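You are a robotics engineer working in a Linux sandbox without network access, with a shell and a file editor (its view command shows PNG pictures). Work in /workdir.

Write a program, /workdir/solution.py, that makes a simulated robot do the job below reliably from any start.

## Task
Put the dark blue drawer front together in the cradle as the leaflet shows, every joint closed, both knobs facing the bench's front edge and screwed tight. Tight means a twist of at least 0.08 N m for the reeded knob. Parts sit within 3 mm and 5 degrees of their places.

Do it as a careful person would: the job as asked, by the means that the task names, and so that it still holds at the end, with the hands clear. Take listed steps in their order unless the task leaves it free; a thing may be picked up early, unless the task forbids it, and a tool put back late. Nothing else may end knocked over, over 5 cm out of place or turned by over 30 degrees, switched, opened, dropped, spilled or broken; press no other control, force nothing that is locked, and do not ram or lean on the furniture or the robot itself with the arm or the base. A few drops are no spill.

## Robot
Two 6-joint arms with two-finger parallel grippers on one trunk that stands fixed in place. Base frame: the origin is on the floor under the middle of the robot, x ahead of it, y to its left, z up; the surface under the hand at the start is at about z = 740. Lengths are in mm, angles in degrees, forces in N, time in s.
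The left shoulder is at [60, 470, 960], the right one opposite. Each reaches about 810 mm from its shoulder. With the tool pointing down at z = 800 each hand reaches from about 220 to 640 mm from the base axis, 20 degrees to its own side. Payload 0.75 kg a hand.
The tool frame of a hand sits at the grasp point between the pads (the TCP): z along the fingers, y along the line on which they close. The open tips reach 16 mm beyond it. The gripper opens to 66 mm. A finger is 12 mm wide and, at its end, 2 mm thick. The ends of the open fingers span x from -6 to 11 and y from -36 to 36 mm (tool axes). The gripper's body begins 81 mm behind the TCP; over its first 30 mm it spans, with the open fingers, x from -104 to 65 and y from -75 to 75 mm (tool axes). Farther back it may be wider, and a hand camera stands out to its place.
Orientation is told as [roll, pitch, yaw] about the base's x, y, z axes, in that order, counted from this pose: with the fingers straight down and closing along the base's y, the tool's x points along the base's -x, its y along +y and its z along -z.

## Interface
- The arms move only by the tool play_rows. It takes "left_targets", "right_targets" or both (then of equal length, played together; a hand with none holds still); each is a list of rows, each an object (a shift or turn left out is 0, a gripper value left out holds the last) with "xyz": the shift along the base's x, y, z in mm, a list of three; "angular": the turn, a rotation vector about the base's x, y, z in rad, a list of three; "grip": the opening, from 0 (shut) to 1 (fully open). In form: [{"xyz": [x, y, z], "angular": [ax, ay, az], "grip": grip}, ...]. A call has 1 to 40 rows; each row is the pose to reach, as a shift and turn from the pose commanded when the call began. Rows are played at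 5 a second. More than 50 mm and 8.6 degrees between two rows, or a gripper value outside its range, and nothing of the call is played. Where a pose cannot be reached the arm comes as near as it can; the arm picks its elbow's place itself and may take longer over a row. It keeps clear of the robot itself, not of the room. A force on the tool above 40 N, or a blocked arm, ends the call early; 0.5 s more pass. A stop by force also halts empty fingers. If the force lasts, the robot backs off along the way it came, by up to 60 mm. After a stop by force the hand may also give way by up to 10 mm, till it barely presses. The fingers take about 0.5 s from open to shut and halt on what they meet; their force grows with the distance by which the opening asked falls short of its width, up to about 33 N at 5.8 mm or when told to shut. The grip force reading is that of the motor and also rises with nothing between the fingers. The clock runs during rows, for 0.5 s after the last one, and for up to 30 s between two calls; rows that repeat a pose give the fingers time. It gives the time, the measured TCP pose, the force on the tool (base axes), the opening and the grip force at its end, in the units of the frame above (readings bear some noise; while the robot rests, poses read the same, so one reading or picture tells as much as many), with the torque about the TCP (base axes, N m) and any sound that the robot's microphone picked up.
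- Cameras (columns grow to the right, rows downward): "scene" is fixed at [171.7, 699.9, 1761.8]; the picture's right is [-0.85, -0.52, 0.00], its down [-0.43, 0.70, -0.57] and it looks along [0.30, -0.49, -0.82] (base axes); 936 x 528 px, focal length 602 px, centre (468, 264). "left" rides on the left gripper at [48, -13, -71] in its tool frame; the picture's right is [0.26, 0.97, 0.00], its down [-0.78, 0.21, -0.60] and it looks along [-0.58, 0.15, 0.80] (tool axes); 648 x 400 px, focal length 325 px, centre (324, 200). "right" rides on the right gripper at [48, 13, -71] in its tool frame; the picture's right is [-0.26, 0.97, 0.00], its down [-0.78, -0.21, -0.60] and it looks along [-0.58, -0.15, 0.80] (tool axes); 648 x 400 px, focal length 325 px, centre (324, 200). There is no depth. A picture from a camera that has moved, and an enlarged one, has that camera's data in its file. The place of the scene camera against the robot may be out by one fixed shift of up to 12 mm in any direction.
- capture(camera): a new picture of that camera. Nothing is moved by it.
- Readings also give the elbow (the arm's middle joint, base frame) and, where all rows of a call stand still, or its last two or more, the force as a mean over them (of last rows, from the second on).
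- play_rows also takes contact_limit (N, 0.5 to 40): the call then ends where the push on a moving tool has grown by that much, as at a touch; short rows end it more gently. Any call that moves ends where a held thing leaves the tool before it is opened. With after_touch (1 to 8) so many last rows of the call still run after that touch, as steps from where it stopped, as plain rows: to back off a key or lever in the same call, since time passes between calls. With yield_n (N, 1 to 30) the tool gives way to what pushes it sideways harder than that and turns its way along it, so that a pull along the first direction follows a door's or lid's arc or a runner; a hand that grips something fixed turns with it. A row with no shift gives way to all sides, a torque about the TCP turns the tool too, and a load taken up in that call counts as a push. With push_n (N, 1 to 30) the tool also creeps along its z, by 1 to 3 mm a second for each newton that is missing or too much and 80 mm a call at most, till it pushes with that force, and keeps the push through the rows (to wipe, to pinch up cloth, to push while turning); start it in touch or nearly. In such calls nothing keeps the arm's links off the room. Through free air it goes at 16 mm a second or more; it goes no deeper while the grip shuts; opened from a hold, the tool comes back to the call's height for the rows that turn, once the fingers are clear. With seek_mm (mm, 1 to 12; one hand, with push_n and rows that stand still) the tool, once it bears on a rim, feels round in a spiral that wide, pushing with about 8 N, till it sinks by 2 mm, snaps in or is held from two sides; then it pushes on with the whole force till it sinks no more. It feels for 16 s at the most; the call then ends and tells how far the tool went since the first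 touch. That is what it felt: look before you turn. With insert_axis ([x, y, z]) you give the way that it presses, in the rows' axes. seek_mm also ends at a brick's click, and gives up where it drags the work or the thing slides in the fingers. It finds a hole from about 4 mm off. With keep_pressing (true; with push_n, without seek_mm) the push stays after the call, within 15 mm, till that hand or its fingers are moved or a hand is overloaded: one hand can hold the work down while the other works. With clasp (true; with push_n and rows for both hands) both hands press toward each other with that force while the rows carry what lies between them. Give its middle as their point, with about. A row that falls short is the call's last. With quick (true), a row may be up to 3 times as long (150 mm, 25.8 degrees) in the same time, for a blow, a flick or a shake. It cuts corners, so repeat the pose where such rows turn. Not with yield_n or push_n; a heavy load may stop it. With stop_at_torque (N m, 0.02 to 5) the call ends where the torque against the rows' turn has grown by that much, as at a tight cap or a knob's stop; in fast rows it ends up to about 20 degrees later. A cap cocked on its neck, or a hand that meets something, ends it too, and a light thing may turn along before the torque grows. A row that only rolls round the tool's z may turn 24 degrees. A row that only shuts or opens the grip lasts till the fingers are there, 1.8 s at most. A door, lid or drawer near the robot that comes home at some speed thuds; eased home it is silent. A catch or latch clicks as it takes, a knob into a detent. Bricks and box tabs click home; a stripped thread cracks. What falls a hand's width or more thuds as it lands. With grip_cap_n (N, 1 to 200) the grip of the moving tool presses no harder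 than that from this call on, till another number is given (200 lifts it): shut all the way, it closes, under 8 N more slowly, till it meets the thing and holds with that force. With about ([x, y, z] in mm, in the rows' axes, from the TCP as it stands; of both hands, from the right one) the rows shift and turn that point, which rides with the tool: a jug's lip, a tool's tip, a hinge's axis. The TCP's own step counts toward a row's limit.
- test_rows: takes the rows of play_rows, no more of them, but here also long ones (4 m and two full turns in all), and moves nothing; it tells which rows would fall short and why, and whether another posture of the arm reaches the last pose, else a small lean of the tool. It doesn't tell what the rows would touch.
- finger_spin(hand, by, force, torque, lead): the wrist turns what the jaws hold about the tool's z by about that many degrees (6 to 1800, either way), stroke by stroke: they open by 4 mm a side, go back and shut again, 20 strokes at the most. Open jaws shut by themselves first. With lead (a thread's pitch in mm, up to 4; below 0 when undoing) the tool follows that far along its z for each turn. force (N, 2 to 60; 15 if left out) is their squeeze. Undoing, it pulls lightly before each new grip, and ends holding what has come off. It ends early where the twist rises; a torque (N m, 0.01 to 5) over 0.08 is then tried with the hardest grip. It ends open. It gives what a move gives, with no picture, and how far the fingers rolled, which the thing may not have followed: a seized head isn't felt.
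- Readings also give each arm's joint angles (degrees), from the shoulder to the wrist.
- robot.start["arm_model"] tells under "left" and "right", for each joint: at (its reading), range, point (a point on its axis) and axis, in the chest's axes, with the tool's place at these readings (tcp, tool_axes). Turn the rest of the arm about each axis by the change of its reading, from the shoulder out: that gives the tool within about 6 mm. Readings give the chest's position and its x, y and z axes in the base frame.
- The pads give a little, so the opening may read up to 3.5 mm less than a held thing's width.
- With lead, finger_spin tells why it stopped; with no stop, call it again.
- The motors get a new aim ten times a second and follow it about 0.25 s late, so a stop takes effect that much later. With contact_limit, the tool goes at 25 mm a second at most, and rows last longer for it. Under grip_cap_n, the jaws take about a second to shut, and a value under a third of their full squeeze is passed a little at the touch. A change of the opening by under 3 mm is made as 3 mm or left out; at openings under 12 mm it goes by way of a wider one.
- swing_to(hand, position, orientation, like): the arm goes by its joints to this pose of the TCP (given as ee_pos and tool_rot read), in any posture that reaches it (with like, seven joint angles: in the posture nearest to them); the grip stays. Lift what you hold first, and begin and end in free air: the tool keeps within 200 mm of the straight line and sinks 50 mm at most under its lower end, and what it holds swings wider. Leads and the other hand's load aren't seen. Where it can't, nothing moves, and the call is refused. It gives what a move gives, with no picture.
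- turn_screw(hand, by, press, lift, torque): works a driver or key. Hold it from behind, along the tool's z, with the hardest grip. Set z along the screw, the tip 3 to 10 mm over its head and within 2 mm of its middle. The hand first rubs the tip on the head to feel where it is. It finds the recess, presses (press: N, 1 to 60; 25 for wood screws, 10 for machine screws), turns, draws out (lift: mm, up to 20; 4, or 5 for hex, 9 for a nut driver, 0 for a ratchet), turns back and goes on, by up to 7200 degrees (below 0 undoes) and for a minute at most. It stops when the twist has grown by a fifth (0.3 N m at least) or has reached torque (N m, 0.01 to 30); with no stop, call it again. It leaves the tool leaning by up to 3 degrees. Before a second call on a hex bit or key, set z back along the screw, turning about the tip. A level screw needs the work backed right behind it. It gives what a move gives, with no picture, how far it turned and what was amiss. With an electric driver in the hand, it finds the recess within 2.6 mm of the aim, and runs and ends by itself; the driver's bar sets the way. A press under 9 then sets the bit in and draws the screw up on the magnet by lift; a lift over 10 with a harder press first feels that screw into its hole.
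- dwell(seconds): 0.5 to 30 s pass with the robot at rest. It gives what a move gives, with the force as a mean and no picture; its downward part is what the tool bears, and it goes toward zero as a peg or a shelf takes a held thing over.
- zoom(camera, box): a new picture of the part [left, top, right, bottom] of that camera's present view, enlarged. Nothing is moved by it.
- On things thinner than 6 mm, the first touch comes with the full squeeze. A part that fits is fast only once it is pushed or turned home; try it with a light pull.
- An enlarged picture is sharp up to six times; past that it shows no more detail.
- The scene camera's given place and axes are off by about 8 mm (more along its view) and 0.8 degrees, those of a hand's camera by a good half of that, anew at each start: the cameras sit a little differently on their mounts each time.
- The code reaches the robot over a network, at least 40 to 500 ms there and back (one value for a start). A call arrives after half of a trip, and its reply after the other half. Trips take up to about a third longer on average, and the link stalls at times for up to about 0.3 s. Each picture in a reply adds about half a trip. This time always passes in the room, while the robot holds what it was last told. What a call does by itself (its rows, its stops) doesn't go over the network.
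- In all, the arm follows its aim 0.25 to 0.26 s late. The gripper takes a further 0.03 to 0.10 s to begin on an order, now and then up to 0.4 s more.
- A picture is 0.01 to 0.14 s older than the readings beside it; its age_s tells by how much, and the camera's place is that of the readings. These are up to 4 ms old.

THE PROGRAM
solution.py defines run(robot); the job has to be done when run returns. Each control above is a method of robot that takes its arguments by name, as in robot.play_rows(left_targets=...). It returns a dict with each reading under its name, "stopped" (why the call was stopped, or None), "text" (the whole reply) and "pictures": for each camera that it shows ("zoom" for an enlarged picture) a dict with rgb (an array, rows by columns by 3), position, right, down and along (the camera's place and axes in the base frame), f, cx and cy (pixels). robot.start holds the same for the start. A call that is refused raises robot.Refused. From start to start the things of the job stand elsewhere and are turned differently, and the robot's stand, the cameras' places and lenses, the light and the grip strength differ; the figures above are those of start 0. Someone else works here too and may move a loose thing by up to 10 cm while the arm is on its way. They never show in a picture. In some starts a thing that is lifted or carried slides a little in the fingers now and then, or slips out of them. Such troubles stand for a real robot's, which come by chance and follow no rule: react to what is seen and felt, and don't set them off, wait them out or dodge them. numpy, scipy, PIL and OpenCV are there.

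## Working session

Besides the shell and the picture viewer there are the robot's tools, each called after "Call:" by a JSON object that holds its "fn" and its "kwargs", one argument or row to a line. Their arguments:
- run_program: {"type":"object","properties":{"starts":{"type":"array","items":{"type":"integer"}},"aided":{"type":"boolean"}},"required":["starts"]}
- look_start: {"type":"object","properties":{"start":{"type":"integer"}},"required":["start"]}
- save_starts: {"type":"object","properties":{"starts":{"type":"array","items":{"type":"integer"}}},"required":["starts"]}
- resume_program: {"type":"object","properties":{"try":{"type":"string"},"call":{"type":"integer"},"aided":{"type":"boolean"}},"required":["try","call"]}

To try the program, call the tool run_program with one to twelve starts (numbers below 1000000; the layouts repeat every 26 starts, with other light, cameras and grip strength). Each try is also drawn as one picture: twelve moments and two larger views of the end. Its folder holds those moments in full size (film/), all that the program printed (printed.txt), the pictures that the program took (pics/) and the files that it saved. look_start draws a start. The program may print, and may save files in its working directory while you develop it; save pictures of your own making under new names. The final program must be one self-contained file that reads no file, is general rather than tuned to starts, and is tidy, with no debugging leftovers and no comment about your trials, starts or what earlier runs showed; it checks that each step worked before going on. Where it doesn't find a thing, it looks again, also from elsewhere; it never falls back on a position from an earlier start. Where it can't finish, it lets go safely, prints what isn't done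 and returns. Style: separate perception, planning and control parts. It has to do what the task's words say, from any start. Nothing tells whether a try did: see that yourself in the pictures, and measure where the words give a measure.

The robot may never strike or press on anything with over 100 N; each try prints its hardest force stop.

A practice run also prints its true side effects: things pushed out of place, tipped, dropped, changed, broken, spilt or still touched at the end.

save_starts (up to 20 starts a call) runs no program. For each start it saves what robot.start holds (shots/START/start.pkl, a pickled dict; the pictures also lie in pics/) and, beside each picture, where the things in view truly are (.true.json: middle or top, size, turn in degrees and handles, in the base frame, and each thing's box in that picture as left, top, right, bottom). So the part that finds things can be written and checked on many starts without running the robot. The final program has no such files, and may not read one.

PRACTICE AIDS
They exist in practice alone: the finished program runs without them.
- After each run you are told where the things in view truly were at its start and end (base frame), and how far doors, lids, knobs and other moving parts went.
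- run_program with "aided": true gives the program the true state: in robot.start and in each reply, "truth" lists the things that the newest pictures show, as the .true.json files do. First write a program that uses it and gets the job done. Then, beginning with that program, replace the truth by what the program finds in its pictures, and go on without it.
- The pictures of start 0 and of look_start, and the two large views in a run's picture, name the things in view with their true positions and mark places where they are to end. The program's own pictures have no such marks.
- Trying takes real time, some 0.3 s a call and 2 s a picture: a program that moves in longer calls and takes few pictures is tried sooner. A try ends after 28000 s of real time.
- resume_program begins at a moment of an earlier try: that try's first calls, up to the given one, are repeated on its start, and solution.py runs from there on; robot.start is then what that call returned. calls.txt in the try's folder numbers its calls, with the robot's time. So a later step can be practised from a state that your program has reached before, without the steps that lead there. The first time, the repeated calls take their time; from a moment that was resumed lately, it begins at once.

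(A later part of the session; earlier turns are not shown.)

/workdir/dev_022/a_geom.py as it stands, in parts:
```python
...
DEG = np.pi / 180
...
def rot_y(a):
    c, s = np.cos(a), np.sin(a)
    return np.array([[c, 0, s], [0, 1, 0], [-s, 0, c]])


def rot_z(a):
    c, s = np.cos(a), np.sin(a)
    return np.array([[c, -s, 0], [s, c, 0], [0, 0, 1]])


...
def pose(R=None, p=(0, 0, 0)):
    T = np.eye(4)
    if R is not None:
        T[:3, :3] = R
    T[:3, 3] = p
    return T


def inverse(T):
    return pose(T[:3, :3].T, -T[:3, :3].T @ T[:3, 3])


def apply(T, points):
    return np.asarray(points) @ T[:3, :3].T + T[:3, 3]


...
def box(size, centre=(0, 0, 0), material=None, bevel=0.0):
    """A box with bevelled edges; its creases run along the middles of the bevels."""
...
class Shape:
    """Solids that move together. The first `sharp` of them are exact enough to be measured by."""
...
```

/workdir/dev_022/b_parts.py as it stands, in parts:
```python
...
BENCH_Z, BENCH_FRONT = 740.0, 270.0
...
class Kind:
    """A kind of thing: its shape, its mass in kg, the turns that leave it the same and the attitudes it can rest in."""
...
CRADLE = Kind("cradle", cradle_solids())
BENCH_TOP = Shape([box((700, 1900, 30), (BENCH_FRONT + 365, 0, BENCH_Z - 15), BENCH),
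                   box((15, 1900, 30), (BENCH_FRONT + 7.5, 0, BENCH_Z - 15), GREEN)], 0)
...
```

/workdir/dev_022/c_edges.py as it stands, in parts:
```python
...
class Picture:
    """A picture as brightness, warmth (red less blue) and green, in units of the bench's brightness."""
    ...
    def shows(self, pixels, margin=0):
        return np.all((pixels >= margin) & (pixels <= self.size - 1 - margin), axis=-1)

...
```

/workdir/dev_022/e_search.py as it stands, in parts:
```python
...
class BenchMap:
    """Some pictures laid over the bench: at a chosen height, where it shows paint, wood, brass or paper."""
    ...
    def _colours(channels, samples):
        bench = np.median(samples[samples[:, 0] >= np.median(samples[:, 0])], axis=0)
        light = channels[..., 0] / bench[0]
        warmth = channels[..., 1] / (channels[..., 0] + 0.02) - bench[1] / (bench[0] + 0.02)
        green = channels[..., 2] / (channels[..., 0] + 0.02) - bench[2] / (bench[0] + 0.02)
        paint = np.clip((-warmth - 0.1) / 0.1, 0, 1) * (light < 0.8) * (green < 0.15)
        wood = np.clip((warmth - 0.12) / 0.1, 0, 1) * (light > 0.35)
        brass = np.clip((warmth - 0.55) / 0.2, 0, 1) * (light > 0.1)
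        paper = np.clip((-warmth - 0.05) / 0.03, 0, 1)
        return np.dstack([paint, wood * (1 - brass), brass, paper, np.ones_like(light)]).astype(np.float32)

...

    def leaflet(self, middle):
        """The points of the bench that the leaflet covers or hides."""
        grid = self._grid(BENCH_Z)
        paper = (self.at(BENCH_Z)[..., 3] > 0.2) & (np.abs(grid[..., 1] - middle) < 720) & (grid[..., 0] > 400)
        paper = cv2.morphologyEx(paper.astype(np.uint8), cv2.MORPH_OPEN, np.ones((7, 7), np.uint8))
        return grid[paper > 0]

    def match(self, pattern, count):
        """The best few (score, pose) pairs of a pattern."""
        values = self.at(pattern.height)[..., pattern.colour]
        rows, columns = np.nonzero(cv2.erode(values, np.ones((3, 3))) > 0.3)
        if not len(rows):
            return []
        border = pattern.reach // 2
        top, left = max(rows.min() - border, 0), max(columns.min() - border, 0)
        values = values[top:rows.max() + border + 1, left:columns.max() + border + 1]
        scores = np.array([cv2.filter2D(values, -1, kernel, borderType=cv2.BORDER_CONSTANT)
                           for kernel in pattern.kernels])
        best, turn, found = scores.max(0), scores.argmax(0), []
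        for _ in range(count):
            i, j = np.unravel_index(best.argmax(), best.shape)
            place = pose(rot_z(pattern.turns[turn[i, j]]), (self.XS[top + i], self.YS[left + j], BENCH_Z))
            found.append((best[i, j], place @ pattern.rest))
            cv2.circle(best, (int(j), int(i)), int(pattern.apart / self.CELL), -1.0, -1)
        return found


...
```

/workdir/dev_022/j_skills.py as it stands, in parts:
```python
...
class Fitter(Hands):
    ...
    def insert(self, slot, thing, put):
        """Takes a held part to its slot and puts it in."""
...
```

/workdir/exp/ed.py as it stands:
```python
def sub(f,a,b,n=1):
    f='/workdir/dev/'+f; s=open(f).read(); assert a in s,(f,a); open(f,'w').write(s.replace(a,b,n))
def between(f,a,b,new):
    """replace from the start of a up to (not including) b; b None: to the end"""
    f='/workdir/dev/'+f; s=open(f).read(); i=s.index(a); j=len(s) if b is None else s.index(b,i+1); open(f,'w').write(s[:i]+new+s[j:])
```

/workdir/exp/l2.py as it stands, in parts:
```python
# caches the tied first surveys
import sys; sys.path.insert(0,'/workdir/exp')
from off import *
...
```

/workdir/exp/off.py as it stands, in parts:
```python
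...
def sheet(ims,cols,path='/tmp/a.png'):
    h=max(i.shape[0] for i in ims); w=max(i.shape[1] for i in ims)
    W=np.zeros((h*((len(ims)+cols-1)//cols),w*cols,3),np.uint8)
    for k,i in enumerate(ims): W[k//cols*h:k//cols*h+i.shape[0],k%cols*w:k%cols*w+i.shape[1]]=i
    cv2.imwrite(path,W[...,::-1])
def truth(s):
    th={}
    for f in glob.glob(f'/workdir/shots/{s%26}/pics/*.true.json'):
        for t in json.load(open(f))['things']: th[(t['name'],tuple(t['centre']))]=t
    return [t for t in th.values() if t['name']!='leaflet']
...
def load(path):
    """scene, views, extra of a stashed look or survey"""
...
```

```bash
cd /workdir && python3 - <<'E'
import sys; sys.path.insert(0,'/workdir/exp')
from ed import *
sub('b_parts.py','''BENCH_TOP = Shape(''','''SHEET, SHEET_LEAN = np.array([420.0, 297.0]), rot_y(28 * DEG)
LEAFLET = Kind("leaflet", [box((180, *(SHEET + (16, 20))), (84, 0, SHEET[1] / 2))])
BENCH_TOP = Shape(''')
sub('e_search.py','paper = np.clip((-warmth - 0.05) / 0.03, 0, 1)','paper = np.clip(-warmth / 0.1, 0, 1)')
between('e_search.py','    def leaflet(self, middle):','    def match(','''    def leaflet(self):
        """The pose of the leaflet's lower edge at which its sheet covers the most paper; None if there is too little."""
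        def marks(places):
            turn, scores = places[:, 2:] * DEG, 0
            points = np.dstack([places[:, :1] + np.cos(turn) * x - np.sin(turn) * y,
                                places[:, 1:2] + np.sin(turn) * x + np.cos(turn) * y, 0 * turn + z + BENCH_Z])
            for picture, camera, colours in self.layers:
                pixels, depth = picture.pixels(camera, points.astype(np.float32))
                paper = cv2.blur(colours[..., 3] - 0.35 * colours[..., 4], (7, 7))
                scores = scores + (cv2.remap(paper, pixels.astype(np.float32), None, cv2.INTER_LINEAR) * (depth > 0)) @ weights
            return scores

        grid = np.array(list(itertools.product([0], np.arange(-250, 251, 25) * 1.0, np.arange(-37, 335, 24.7))))
        inside = (np.abs(grid[:, 1]) < SHEET[0] / 2) & (np.abs(grid[:, 2] - SHEET[1] / 2) < SHEET[1] / 2)
        (x, y, z), weights = SHEET_LEAN @ grid.T, np.where(inside, 1, -1) / inside.sum()
        places = np.array(list(itertools.product(range(480, 860, 30), range(-690, 700, 45), range(-30, 31, 12))), float)
        for scale in (1, 0.5, 0.25, 0.12):
            best = places[np.argsort(-marks(places))[:4]]
            places = np.vstack([place + scale * np.array([15, 22, 6]) * (np.indices((3, 3, 3)).reshape(3, -1).T - 1)
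                                for place in best])
        scores = marks(places)
        x, y, turn = places[scores.argmax()]
        self.dbg = scores.max()
        return pose(rot_z(turn * DEG) @ SHEET_LEAN, (x, y, BENCH_Z)) if scores.max() > 0.1 else None

''')
E
grep -n "^def box" -A8 dev/a_geom.py
cat > exp/l3.py <<'E'
import sys; sys.path.insert(0,'/workdir/exp')
from off import *
ims=[]
for f in sorted(glob.glob('/tmp/sights*.pkl'),key=lambda f:int(f[11:-4])):
    s=int(f[11:-4]); sights,off=pickle.load(open(f,'rb')); t0=time.time()
    B=BenchMap([(Picture(dict(info,rgb=rgb)),c,m) for rgb,info,c,m in sights]); T=B.leaflet()
    tr=[x for f in glob.glob(f'shots/{s%26}/pics/*.true.json') for x in json.load(open(f))['things'] if x['name']=='leaflet'][:1]
    o='%d %.2f %.1fs '%(s,B.dbg,time.time()-t0)
    if T is not None:
        o+='%s %.0f'%(T[:2,3].round(),np.degrees(np.arctan2(T[1,1],-T[0,1]))*0+np.degrees(np.arctan2(-T[0,1],T[1,1])))
        for x in tr:
            K=pose(rot_z((x['yaw']+90)*DEG),(*x['centre'][:2],740))@pose(None,(-96.5,0,0))
            o+='  corners off %s'%[(apply(inverse(K),apply(T,(0,v*210,0))+off)-(0,v*210,0))[:2].round().tolist() for v in(-1,1)]
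        rgb,info,c,m=sights[0]; im=np.ascontiguousarray(rgb.copy()); px,d=Picture(dict(info,rgb=rgb)).pixels(c,apply(T,np.array([(0,-210,0),(0,210,0),(0,210,297),(0,-210,297)])))
        cv2.polylines(im,[px.astype(np.int32)],True,(255,0,0),2); cv2.putText(im,str(s),(10,50),0,2,(0,255,0),3); ims.append(cv2.resize(im,None,fx=0.42,fy=0.42,interpolation=cv2.INTER_AREA))
    print(o,flush=True)
sheet(ims,5)
E
python3 exp/l3.py
```

```text
140:def box(size, centre=(0, 0, 0), material=None, bevel=0.0):
141-    """A box with bevelled edges; its creases run along the middles of the bevels."""
142-    half, centre = np.array(size) / 2, np.array(centre, float)
143-    signs = np.array(list(itertools.product((-1, 1), repeat=3)))
144-    if not bevel:
145-        return Solid(signs * half + centre, material)
146-    points = np.vstack([signs * (half - bevel * (1 - axis)) for axis in np.eye(3)]) + centre
147-    creases = []
148-    for (a, b, c), s, t in itertools.product(((EX, EY, EZ), (EY, EZ, EX), (EZ, EX, EY)), (-1, 1), (-1, 1)):
0 1.04 0.5s [679. 464.] -15
1 1.24 0.5s [726. 444.] -8
2 1.50 0.4s [647. 292.] -1
3 1.13 0.4s [654. 306.] 10  corners off [[15.0, -3.0], [17.0, -3.0]]
4 1.16 0.4s [696. 238.] -17
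5 1.63 0.4s [699. 418.] 14  corners off [[15.0, -7.0], [6.0, -7.0]]
6 0.98 0.5s [707. 505.] 0
7 1.44 0.4s [696. 342.] 10
8 1.48 0.4s [739. 241.] 2
11 1.24 0.4s [686. 382.] 13  corners off [[6.0, 10.0], [0.0, 10.0]]
12 0.98 0.4s [714. 216.] 6
14 1.55 0.4s [690. 322.] 5  corners off [[15.0, -8.0], [6.0, -8.0]]
15 0.99 0.4s [608. 499.] -16  corners off [[15.0, -6.0], [-2.0, -7.0]]
16 1.51 0.4s [654. 340.] 11  corners off [[11.0, 6.0], [16.0, 6.0]]
17 1.22 0.4s [746. 370.] 4
18 0.63 0.3s [587. 424.] -11  corners off [[1.0, 8.0], [9.0, 8.0]]
19 0.83 0.5s [578. 483.] 1  corners off [[11.0, 10.0], [50.0, 8.0]]
20 1.27 0.5s [568. 382.] 1  corners off [[11.0, 12.0], [5.0, 12.0]]
21 1.27 0.5s [636. 314.] 14  corners off [[18.0, -4.0], [8.0, -4.0]]
22 0.94 0.5s [615. 472.] -2  corners off [[15.0, -8.0], [2.0, -8.0]]
23 1.02 0.4s [654. 345.] 2
25 0.81 0.4s [746. 334.] 4
```

View /tmp/a.png

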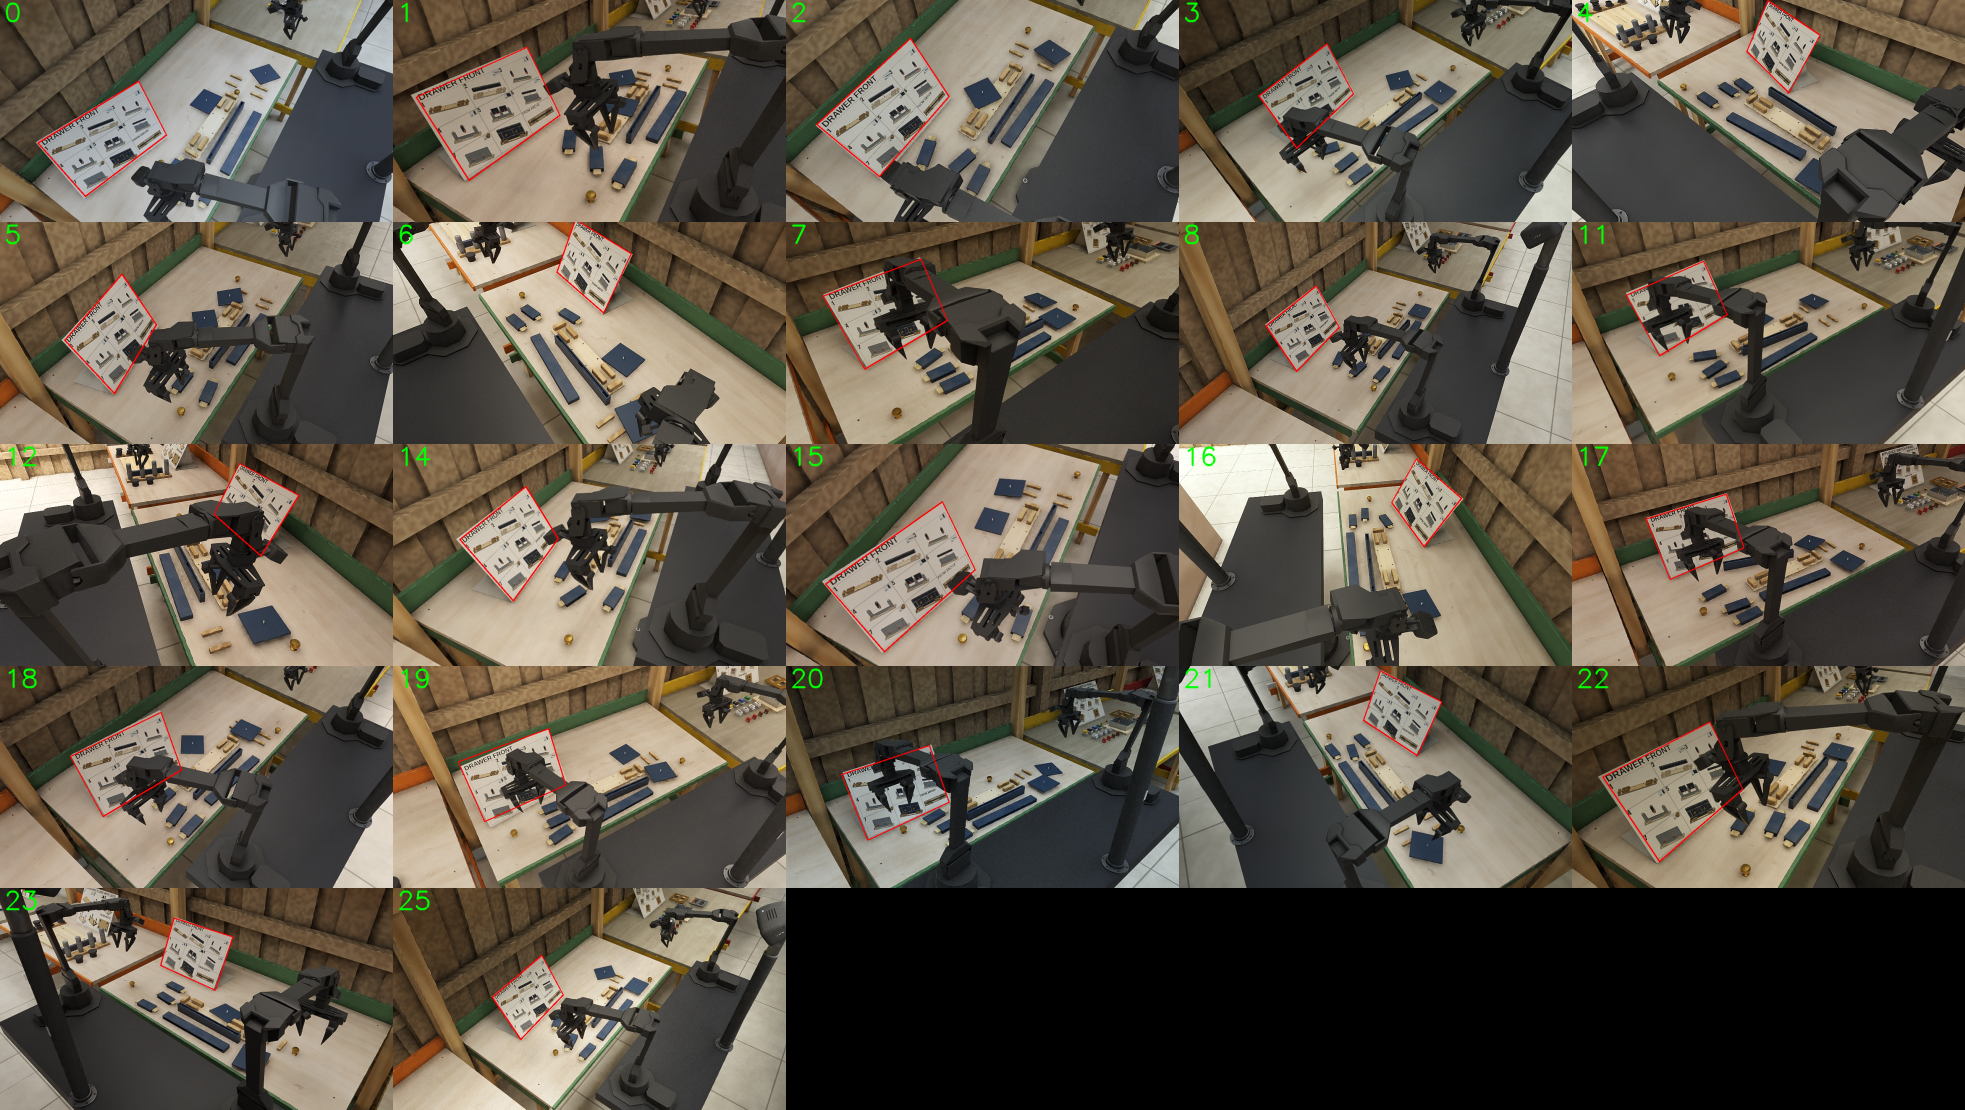

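```bash
cd /workdir && cat > exp/l4.py <<'E'
import sys; sys.path.insert(0,'/workdir/exp')
from off import *
ims=[]
for s in map(int,sys.argv[1:]):
    sights,off=pickle.load(open(f'/tmp/sights{s}.pkl','rb'))
    B=BenchMap([(Picture(dict(info,rgb=rgb)),c,m) for rgb,info,c,m in sights]); T=B.leaflet()
    for (p,c,col),sg in zip(B.layers,sights):
        px,d=p.pixels(c,apply(T,np.array([(0,-210,0),(0,210,0),(0,210,297),(0,-210,297)])))
        if not p.shows(px).any(): continue
        im=np.dstack([col[...,3]*255,col[...,3]*255,col[...,3]*200+55*(1-col[...,4])]).astype(np.uint8); im=np.ascontiguousarray(im)
        cv2.polylines(im,[px.astype(np.int32)],True,(255,0,0),2); ims+=[cv2.resize(x,(390,240)) for x in (im,np.ascontiguousarray(sg[0]))]
sheet(ims,4)
E
python3 exp/l4.py 19
```

```text
(no output)
```

View /tmp/a.png

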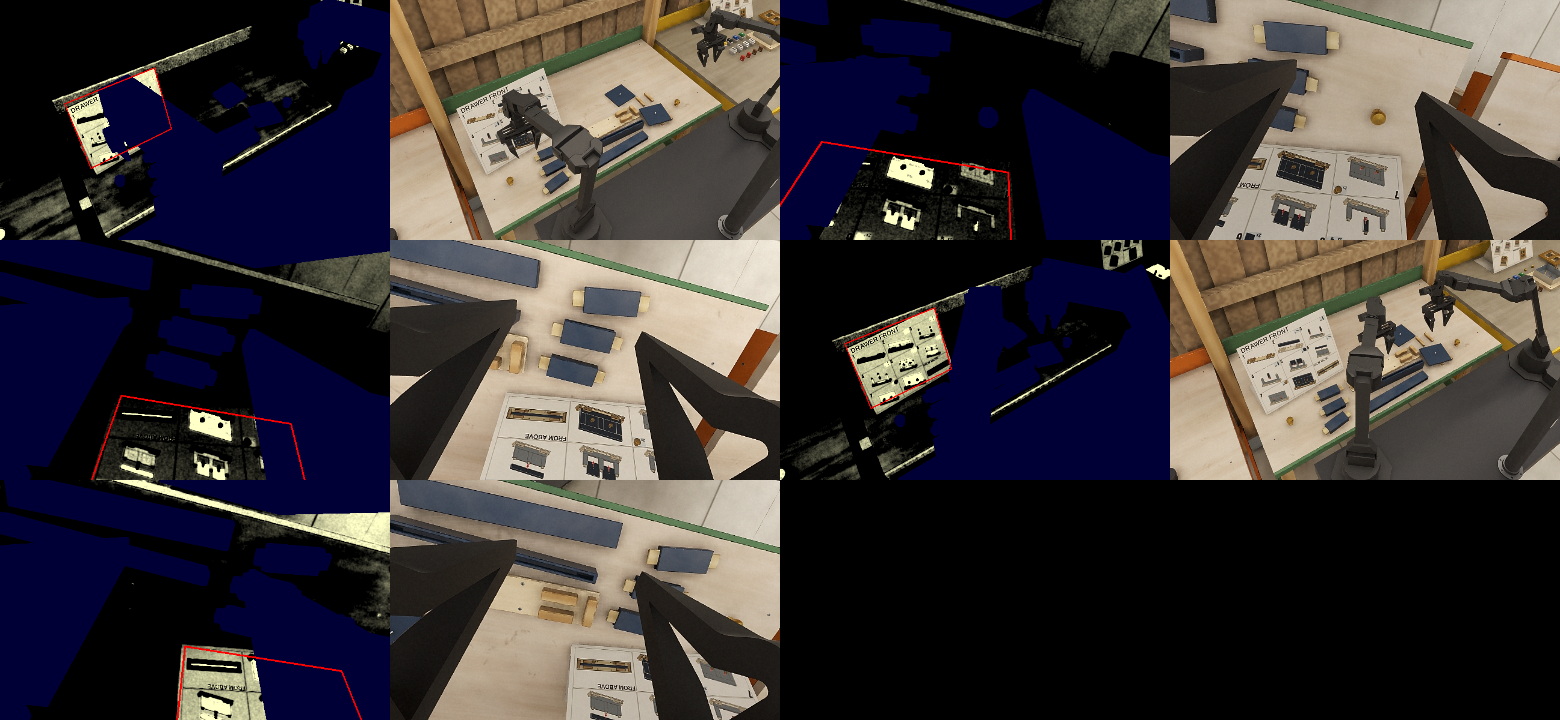

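```bash
cd /workdir && ls && wc -l dev/*.py && cat dev/a_geom.py dev/b_parts.py
```

```text
b.sh
br.sh
dev
dev_018
dev_019
dev_020
dev_022
exp
lg.sh
mont.py
pics
reg.sh
runs
shots
solution.py
start0
   264 dev/a_geom.py
   128 dev/b_parts.py
   180 dev/c_edges.py
   299 dev/d_belief.py
   179 dev/e_search.py
   423 dev/f_scene.py
   612 dev/g_plan.py
   147 dev/h_drive.py
   246 dev/i_hands.py
   388 dev/j_skills.py
   201 dev/k_job.py
   182 dev/y_debug.py
     8 dev/z_run.py
  3257 total
"""Puts a frame-and-panel drawer front together in its cradle and screws both knobs on.

The file has five parts: geometry, the models of things and robot, perception, planning and
control. Lengths are in mm and angles in radians; a pose is a 4 x 4 matrix.
"""
import os

os.environ.setdefault("OPENBLAS_NUM_THREADS", "1")

import functools
import itertools

import cv2
import numpy as np
from scipy.spatial import ConvexHull
from scipy.spatial.distance import cdist

cv2.setNumThreads(1)

# ======================================================================================
# Geometry
# ======================================================================================

DEG = np.pi / 180
EX, EY, EZ = np.eye(3)


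def unit(v):
    v = np.asarray(v, float)
    return v / np.linalg.norm(v, axis=-1, keepdims=True)


def cross(a, b):
    a, b = np.asarray(a), np.asarray(b)
    i, j = [1, 2, 0], [2, 0, 1]
    return a[..., i] * b[..., j] - a[..., j] * b[..., i]


def rot_x(a):
    c, s = np.cos(a), np.sin(a)
    return np.array([[1, 0, 0], [0, c, -s], [0, s, c]])


def rot_y(a):
    c, s = np.cos(a), np.sin(a)
    return np.array([[c, 0, s], [0, 1, 0], [-s, 0, c]])


def rot_z(a):
    c, s = np.cos(a), np.sin(a)
    return np.array([[c, -s, 0], [s, c, 0], [0, 0, 1]])


def rotation(vector):
    return cv2.Rodrigues(np.array(vector, float))[0]


def rotation_vector(R):
    if np.trace(R) < -0.9:
        return cv2.Rodrigues(np.array(R))[0].ravel()
    v = np.array([R[2, 1] - R[1, 2], R[0, 2] - R[2, 0], R[1, 0] - R[0, 1]]) / 2
    sine = np.linalg.norm(v)
    return v if sine < 1e-9 else v * np.arctan2(sine, (np.trace(R) - 1) / 2) / sine


def pose(R=None, p=(0, 0, 0)):
    T = np.eye(4)
    if R is not None:
        T[:3, :3] = R
    T[:3, 3] = p
    return T


def inverse(T):
    return pose(T[:3, :3].T, -T[:3, :3].T @ T[:3, 3])


def apply(T, points):
    return np.asarray(points) @ T[:3, :3].T + T[:3, 3]


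def shifted(T, by):
    """The pose T, shifted along the axes that it is given in."""
    return pose(T[:3, :3], T[:3, 3] + by)


def axes_from(z, y):
    """The rotation with this z axis whose y axis is nearest to y."""
    z = unit(z)
    x = unit(cross(y, z))
    return np.array([x, cross(z, x), z]).T


def gap(A, B):
    """The distance and the angle between two poses."""
    cosine = (np.trace(A[:3, :3].T @ B[:3, :3]) - 1) / 2
    return np.linalg.norm(A[:3, 3] - B[:3, 3]), np.arccos(np.clip(cosine, -1, 1))


def blend(A, B, t):
    turn = rotation(t * rotation_vector(B[:3, :3] @ A[:3, :3].T))
    return pose(turn @ A[:3, :3], A[:3, 3] + t * (B[:3, 3] - A[:3, 3]))


def best_fit(points, targets, weights):
    """The rigid move that brings some points nearest to their targets."""
    a, b = (np.average(p, 0, weights) for p in (points, targets))
    U, _, V = np.linalg.svd(((targets - b).T * weights) @ (points - a))
    R = U @ np.diag([1, 1, np.linalg.det(U @ V)]) @ V
    return pose(R, b - R @ a)


def twists(T):
    """Columns: the twists (turn, shift of the origin) of turning about and shifting along T's axes."""
    R, p = T[:3, :3], T[:3, 3]
    J = np.zeros((6, 6))
    J[:3, :3] = J[3:, 3:] = R
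    J[3:, :3] = cross(p, R.T).T
    return J


class Solid:
    """A convex body: the hull of some points, with the material that it shows."""

    def __init__(self, points, material, creases=()):
        self.points, self.material = np.asarray(points, float), material
        hull = ConvexHull(self.points)
        _, first, face = np.unique(np.round(hull.equations, 5) + 0.0, axis=0, return_index=True,
                                   return_inverse=True)
        face = face.ravel()
        self.planes = hull.equations[first]
        self.edges = np.array([(*np.delete(corners, k), face[t], face[other])
                               for t, corners in enumerate(hull.simplices)
                               for k, other in enumerate(hull.neighbors[t]) if face[t] < face[other]])
        self.creases = creases
        self.centre = (self.points.min(0) + self.points.max(0)) / 2
        self.radius = np.linalg.norm(self.points - self.centre, axis=1).max()


def box(size, centre=(0, 0, 0), material=None, bevel=0.0):
    """A box with bevelled edges; its creases run along the middles of the bevels."""
    half, centre = np.array(size) / 2, np.array(centre, float)
    signs = np.array(list(itertools.product((-1, 1), repeat=3)))
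    if not bevel:
        return Solid(signs * half + centre, material)
    points = np.vstack([signs * (half - bevel * (1 - axis)) for axis in np.eye(3)]) + centre
    creases = []
    for (a, b, c), s, t in itertools.product(((EX, EY, EZ), (EY, EZ, EX), (EZ, EX, EY)), (-1, 1), (-1, 1)):
        middle = centre + (s * b + t * c) * (half - bevel / 2)
        reach = a * (half - bevel)
        creases.append((middle - reach, middle + reach, s * b, t * c))
    return Solid(points, material, creases)


def turned(profile, material, sides=24, rims=()):
    """A body of revolution from (radius, height) pairs, with its top toward -x; the pairs numbered in rims are creases."""
    def ring(radius, height, phase):
        a = (np.arange(sides) + phase) * 2 * np.pi / sides
        return np.c_[np.full(sides, -height), radius * np.cos(a), radius * np.sin(a)]

    slopes = unit(np.diff([*profile, (0, profile[-1][1])], axis=0))
    creases = [crease for k in rims for crease in zip(ring(*profile[k], 0), ring(*profile[k], 1),
                                                      *(ring(up, -out, 0.5) for out, up in slopes[k - 1:k + 1]))]
    return Solid(np.vstack([ring(*pair, 0) for pair in profile]), material, creases)


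class Shape:
    """Solids that move together. The first `sharp` of them are exact enough to be measured by."""

    def __init__(self, solids, sharp=None):
        self.solids = solids
        self.points = np.vstack([s.points for s in solids])
        rows = []
        for k, s in enumerate(solids[:sharp]):
            for i, j, a, b in s.edges:
                rows.append(np.r_[s.points[i], s.points[j], s.planes[a, :3], s.planes[b, :3], k, 0])
            rows += [np.r_[np.concatenate(crease), k, 1] for crease in s.creases]
        rows = np.array(rows).reshape(-1, 14)
        self.starts, self.ends, self.normal_a, self.normal_b = np.split(rows[:, :12], 4, axis=1)
        self.owner, self.is_crease = rows[:, 12].astype(int), rows[:, 13] > 0
        self.glossy = solids[0].material == PAINT


# ======================================================================================
# Models: the robot
# ======================================================================================

SIDE = {"left": -1, "right": 1}
UPPER_ARM, ELBOW_OFFSET, FOREARM, HAND_LENGTH = 305.85, 11.23 * DEG, 300.0, 199.7
TOOL_DOWN = np.diag([-1.0, 1.0, -1.0])
FULL_OPENING, HARDEST_GRIP = 66.0, 200


def other(hand):
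    return "left" if hand == "right" else "right"


def shoulder(hand):
    return np.array([60.0, -470.0 * SIDE[hand], 960.0])


class Posture:
    """An arm at the joint angles q: its elbow, wrist, tool pose and joint axes."""

    def __init__(self, hand, q):
        s = SIDE[hand]
        heading = rot_z(s * q[0])
        upper = heading @ rot_y(q[1] + ELBOW_OFFSET)
        fore = heading @ rot_y(q[1] + q[2])
        rolled = fore @ rot_z(s * q[3])
        tool = rolled @ rot_y(q[4]) @ rot_z(s * q[5])
        self.hand, self.q, self.shoulder = hand, q, shoulder(hand)
        self.elbow = self.shoulder + UPPER_ARM * upper[:, 2]
        self.wrist = self.elbow + FOREARM * fore[:, 2]
        self.tool = pose(tool, self.wrist + HAND_LENGTH * tool[:, 2])
        self.upper_frame, self.fore_frame = pose(upper, self.shoulder), pose(rolled, self.elbow)
        self.axes = np.array([s * EZ, heading[:, 1], heading[:, 1], s * fore[:, 2], rolled[:, 1], s * tool[:, 2]])
        self.pivots = np.array([self.shoulder, self.shoulder, self.elbow, self.wrist, self.wrist, self.wrist])

    def twists(self):
        return np.hstack([self.axes, cross(self.pivots, self.axes)]).T

    def weight_torques(self, load=0.0, load_at=(0, 0, 0)):
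        """What the arm's weight and a load (kg, at a point in tool axes) ask of each joint, in N m."""
        masses = ((0.8, (self.shoulder + self.elbow) / 2, 2),
                  (0.75, 0.45 * self.elbow + 0.55 * self.wrist, 3),
                  (0.75, apply(self.tool, (-8, 0, -120)), 6),
                  (load, apply(self.tool, load_at), 6))
        torques = np.zeros(6)
        for mass, centre, joints in masses:
            torques[:joints] -= 9.81e-3 * mass * cross(self.axes, centre - self.pivots)[:joints, 2]
        return torques


def joint_angles(hand, tool):
    """The joint angles for a tool pose, elbow up and wrist unflipped; None if it is too far."""
    s = SIDE[hand]
    w = tool[:3, 3] - HAND_LENGTH * tool[:3, 2] - shoulder(hand)
    d = np.sqrt(w @ w)
    if not 60 < d < UPPER_ARM + FOREARM - 0.01:
        return None
    heading = np.arctan2(w[1], w[0])
    lift = (np.arctan2(np.hypot(w[0], w[1]), w[2]) - ELBOW_OFFSET
            - np.arccos((UPPER_ARM ** 2 + d * d - FOREARM ** 2) / (2 * UPPER_ARM * d)))
    bend = np.arccos((d * d - UPPER_ARM ** 2 - FOREARM ** 2) / (2 * UPPER_ARM * FOREARM)) + ELBOW_OFFSET
    M = (rot_z(heading) @ rot_y(lift + bend)).T @ tool[:3, :3]
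    return np.array([s * heading, lift, bend, s * np.arctan2(M[1, 2], M[0, 2]),
                     np.arccos(min(1.0, max(-1.0, M[2, 2]))), s * np.arctan2(M[2, 1], -M[2, 0])])


def tool_reading(reply, hand):
    roll, pitch, yaw = np.array(reply[hand + "_tool_rot"]) * DEG
    return pose(rot_z(yaw) @ rot_y(pitch) @ rot_x(roll) @ TOOL_DOWN, reply[hand + "_ee_pos"])


def camera_reading(picture):
    return pose(axes_from(picture["along"], picture["down"]), picture["position"])


def nominal_mount(hand):
    """Where the hand's camera should sit in tool axes."""
    s = SIDE[hand]
    return pose(axes_from((-0.5761, -0.1529 * s, 0.803), (-0.7761, -0.206 * s, -0.596)), (47.8, 13.0 * s, -71.0))


# ======================================================================================
# Models: what things look like
# ======================================================================================

PAINT, WOOD, PLY, BENCH, BRASS, STEEL, ROBOT, GREEN, UNKNOWN = range(9)


def contrast_table():
    """Weights of the relative change in brightness, warmth and green on passing from one material to another."""
    table = np.zeros((9, 9, 3))
    pairs = {(PAINT, BENCH): (0.37, 0.58, 0.1), (PAINT, PLY): (0.38, 0.71, 0.14), (PAINT, WOOD): (0.2, 1.0, 0.22),
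             (PAINT, BRASS): (0.06, 0.72, 0.64), (PAINT, STEEL): (0.36, 1.23, 0.35), (PAINT, GREEN): (0.33, 0.46, 0.81),
             (PAINT, ROBOT): (0.16, 2.07, 0.37), (PAINT, UNKNOWN): (0.27, 0.84, 0.42),
             (WOOD, BENCH): (-0.08, -1.82, -1.1), (WOOD, PLY): (0.13, -2.09, 0.36), (PLY, BENCH): (-0.67, -3.47, -2.05),
             (BRASS, BENCH): (-0.04, -0.97, 0), (BRASS, PLY): (0, -1.0, 0), (STEEL, PLY): (0.4, 1.0, 0),
             (ROBOT, BENCH): (0.5, 0, 0), (ROBOT, PLY): (0.5, 0.1, 0), (ROBOT, WOOD): (0.41, 1.23, 0.27),
             (ROBOT, BRASS): (-0.04, 1.59, -1.22), (ROBOT, UNKNOWN): (0.5, 0, 0)}
    for (a, b), weights in pairs.items():
        table[a, b], table[b, a] = weights, -np.array(weights)
    return table


CONTRAST = contrast_table()


# ======================================================================================
# Models: the parts. Their axes are those of the finished front: x to its back, y to the left, z up.
# ======================================================================================

BENCH_Z, BENCH_FRONT = 740.0, 270.0
PLATE, CHEEKS, RAIL_HEIGHT, UPRIGHT_HEIGHT, TENON, GROOVE = 12.0, 34.0, 45.0, 100.0, 20.0, 10.0
STILE_Y, PANEL_Y, STUD, THREAD, PITCH, KNOB_WIDTH = 157.5, 78.75, 12.0, 5.0, 0.8, 30.0
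HALF_TURN_X, HALF_TURN_Y, HALF_TURN_Z = (pose(np.diag(2 * axis - 1)) for axis in np.eye(3))
FACE_UP, FACE_DOWN, TOPPLED = rot_y(np.pi / 2), rot_y(-np.pi / 2), rot_y(13 * DEG)


class Kind:
    """A kind of thing: its shape, its mass in kg, the turns that leave it the same and the attitudes it can rest in."""

    def __init__(self, name, solids, mass=0.0, symmetries=(), rests=(FACE_UP,)):
        self.name, self.shape, self.mass, self.rests = name, Shape(solids), mass, rests
        self.symmetries = [np.eye(4), *symmetries]
        self.blocks = [(s.centre, np.ptp(s.points, axis=0) / 2) for s in solids]
        self.probes = np.vstack([surface_points(*block) for block in self.blocks])


def surface_points(centre, half, spacing=24):
    """Points all over a box."""
    ticks = [np.linspace(-h, h, int(2 * h / spacing) + 2) for h in half]
    grid = np.array(list(itertools.product(*ticks)))
    return centre + grid[(np.abs(grid) >= half - 1e-9).any(1)]


def upright(name, low, high, symmetries):
    """A stile or muntin whose tenons reach from y = low to high. A stile's groove is on its +y side."""
    tenons = [box((7.8, high - low, TENON + 4), (0, (low + high) / 2, s * 58), WOOD, 1.2) for s in (-1, 1)]
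    body = box((20, 45, UPRIGHT_HEIGHT), material=PAINT, bevel=1.2)
    return Kind(name, [body] + tenons, 0.055, symmetries, (FACE_UP, FACE_DOWN))


def cradle_solids():
    solids = [box((80, 410, PLATE), (0, 0, PLATE / 2), PLY, 1.8)]
    for s in (-1, 1):
        solids.append(box((60.5, 19.6, 26), (0, s * 190.4, 21), WOOD, 1.8))
        solids += [box((20, 70, 26), (t * 20.5, s * 125, 21), WOOD, 1.8) for t in (-1, 1)]
    return solids


RAIL = Kind("rail", [box((20, 360, RAIL_HEIGHT), material=PAINT, bevel=1.2)], 0.17, [HALF_TURN_Z],
            (FACE_UP, FACE_DOWN, np.eye(3), rot_x(np.pi)))
STILE = upright("stile", -15.5, 12.5, [HALF_TURN_Y])
MUNTIN = upright("muntin", -12.5, 12.5, [HALF_TURN_X, HALF_TURN_Y, HALF_TURN_Z])
PANEL = Kind("panel", [box((8, 130, 118), material=PAINT, bevel=1.1), turned([(2.5, 4), (2.5, 4 + STUD)], STEEL, 12)],
             0.075, [HALF_TURN_X])
KNOB = Kind("knob", [turned([(6.5, 14.5), (13.5, 16), (15.3, 19), (15.3, 24.8), (12.2, 28.9)], BRASS, rims=(3, 4)),
                     turned([(11, 0), (11, 3), (6.5, 5)], BRASS), turned([(6.5, 5), (6.5, 14.5)], BRASS)],
            0.04, [pose(rot_x(turn * DEG)) for turn in range(30, 360, 30)], (FACE_UP, FACE_UP, TOPPLED))
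CRADLE = Kind("cradle", cradle_solids())
SHEET, SHEET_LEAN = np.array([420.0, 297.0]), rot_y(28 * DEG)
LEAFLET = Kind("leaflet", [box((180, *(SHEET + (16, 20))), (84, 0, SHEET[1] / 2))])
BENCH_TOP = Shape([box((700, 1900, 30), (BENCH_FRONT + 365, 0, BENCH_Z - 15), BENCH),
                   box((15, 1900, 30), (BENCH_FRONT + 7.5, 0, BENCH_Z - 15), GREEN)], 0)


# ======================================================================================
# Models: the robot's body
# ======================================================================================


def finger_shape(side):
    """A finger in tool axes, shut. Only its blade is exact."""
    def section(back, thickness):
        return [(x, side * y, 16 - back) for x in (-1.5 - 0.35 * back, 8.5 + 0.211 * back)
                for y in (0.095 * back, thickness)]

    blade = section(0, 1.26) + section(44.1, 19.43) + section(64, 25.36)
    bulge = [(16.8 + 10.65 * np.cos(a), side * y, -50.1 + 10.65 * np.sin(a))
             for a in np.arange(-90, 60, 20) * DEG for y in (6.3 - np.sin(a), 25.1)]
    bulge += [(x, side * y, -35.7) for x in (0, 19) for y in (4.9, 22.1)] + [(0, side * 25.1, -60.8)]
    return Shape([Solid(blade, ROBOT), Solid(bulge, ROBOT), box((40, 35, 28), (0, side * 24.5, -67), ROBOT)], 1)


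def finger_probes(side):
    """Points on the outline of a finger."""
    return np.array([(x, side * y, 16 - back) for back in (0, 8, 18, 30, 44, 58, 70)
                     for x in (-1.5 - 0.37 * back, 3.5, 8.5 + (0.22 if back < 50 else 0.3) * back)
                     for y in (0.095 * back, min(2 + 0.41 * back, 30))])


def hand_spheres(hand):
    """Rows of centre (tool axes) and radius that cover a hand behind its fingers."""
    y = 13 * SIDE[hand]
    return np.array([(0, k * 27, -88, 24) for k in range(-2, 3)]
                    + [(0, 0, z, 42) for z in (-125, -155, -185)]
                    + [(-84, 0, -110, 29), (-52, 0, -120, 24), (54, y, -79, 15), (34, y, -88, 11)], float)


FINGERS = {side: finger_shape(side) for side in (-1, 1)}
FINGER_PROBES = {side: finger_probes(side) for side in (-1, 1)}
HAND_SPHERES = {hand: hand_spheres(hand) for hand in SIDE}
HAND_BODY = Shape([box((46, 156, 30), (0, 0, -93), ROBOT), box((76, 96, 140), (0, 0, -165), ROBOT),
                   box((84, 52, 62), (-72, 0, -113), ROBOT), box((46, 50, 18), (44, 0, -89), ROBOT)], 0)
FOREARM_BODY = Shape([box((90, 104, 400), (0, 0, 130), ROBOT)], 0)
UPPER_ARM_BODY = Shape([box((110, 100, 400), (-30, 0, 140), ROBOT)], 0)
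PLATFORM = (np.array([-80, 0, 415.0]), np.array([255, 700, 415.0]))
ROBOT_BASE = Shape([box(2 * PLATFORM[1], PLATFORM[0], ROBOT)]
                   + [box((170, 170, 180), shoulder(hand) - 50 * EZ, ROBOT) for hand in SIDE], 0)
```

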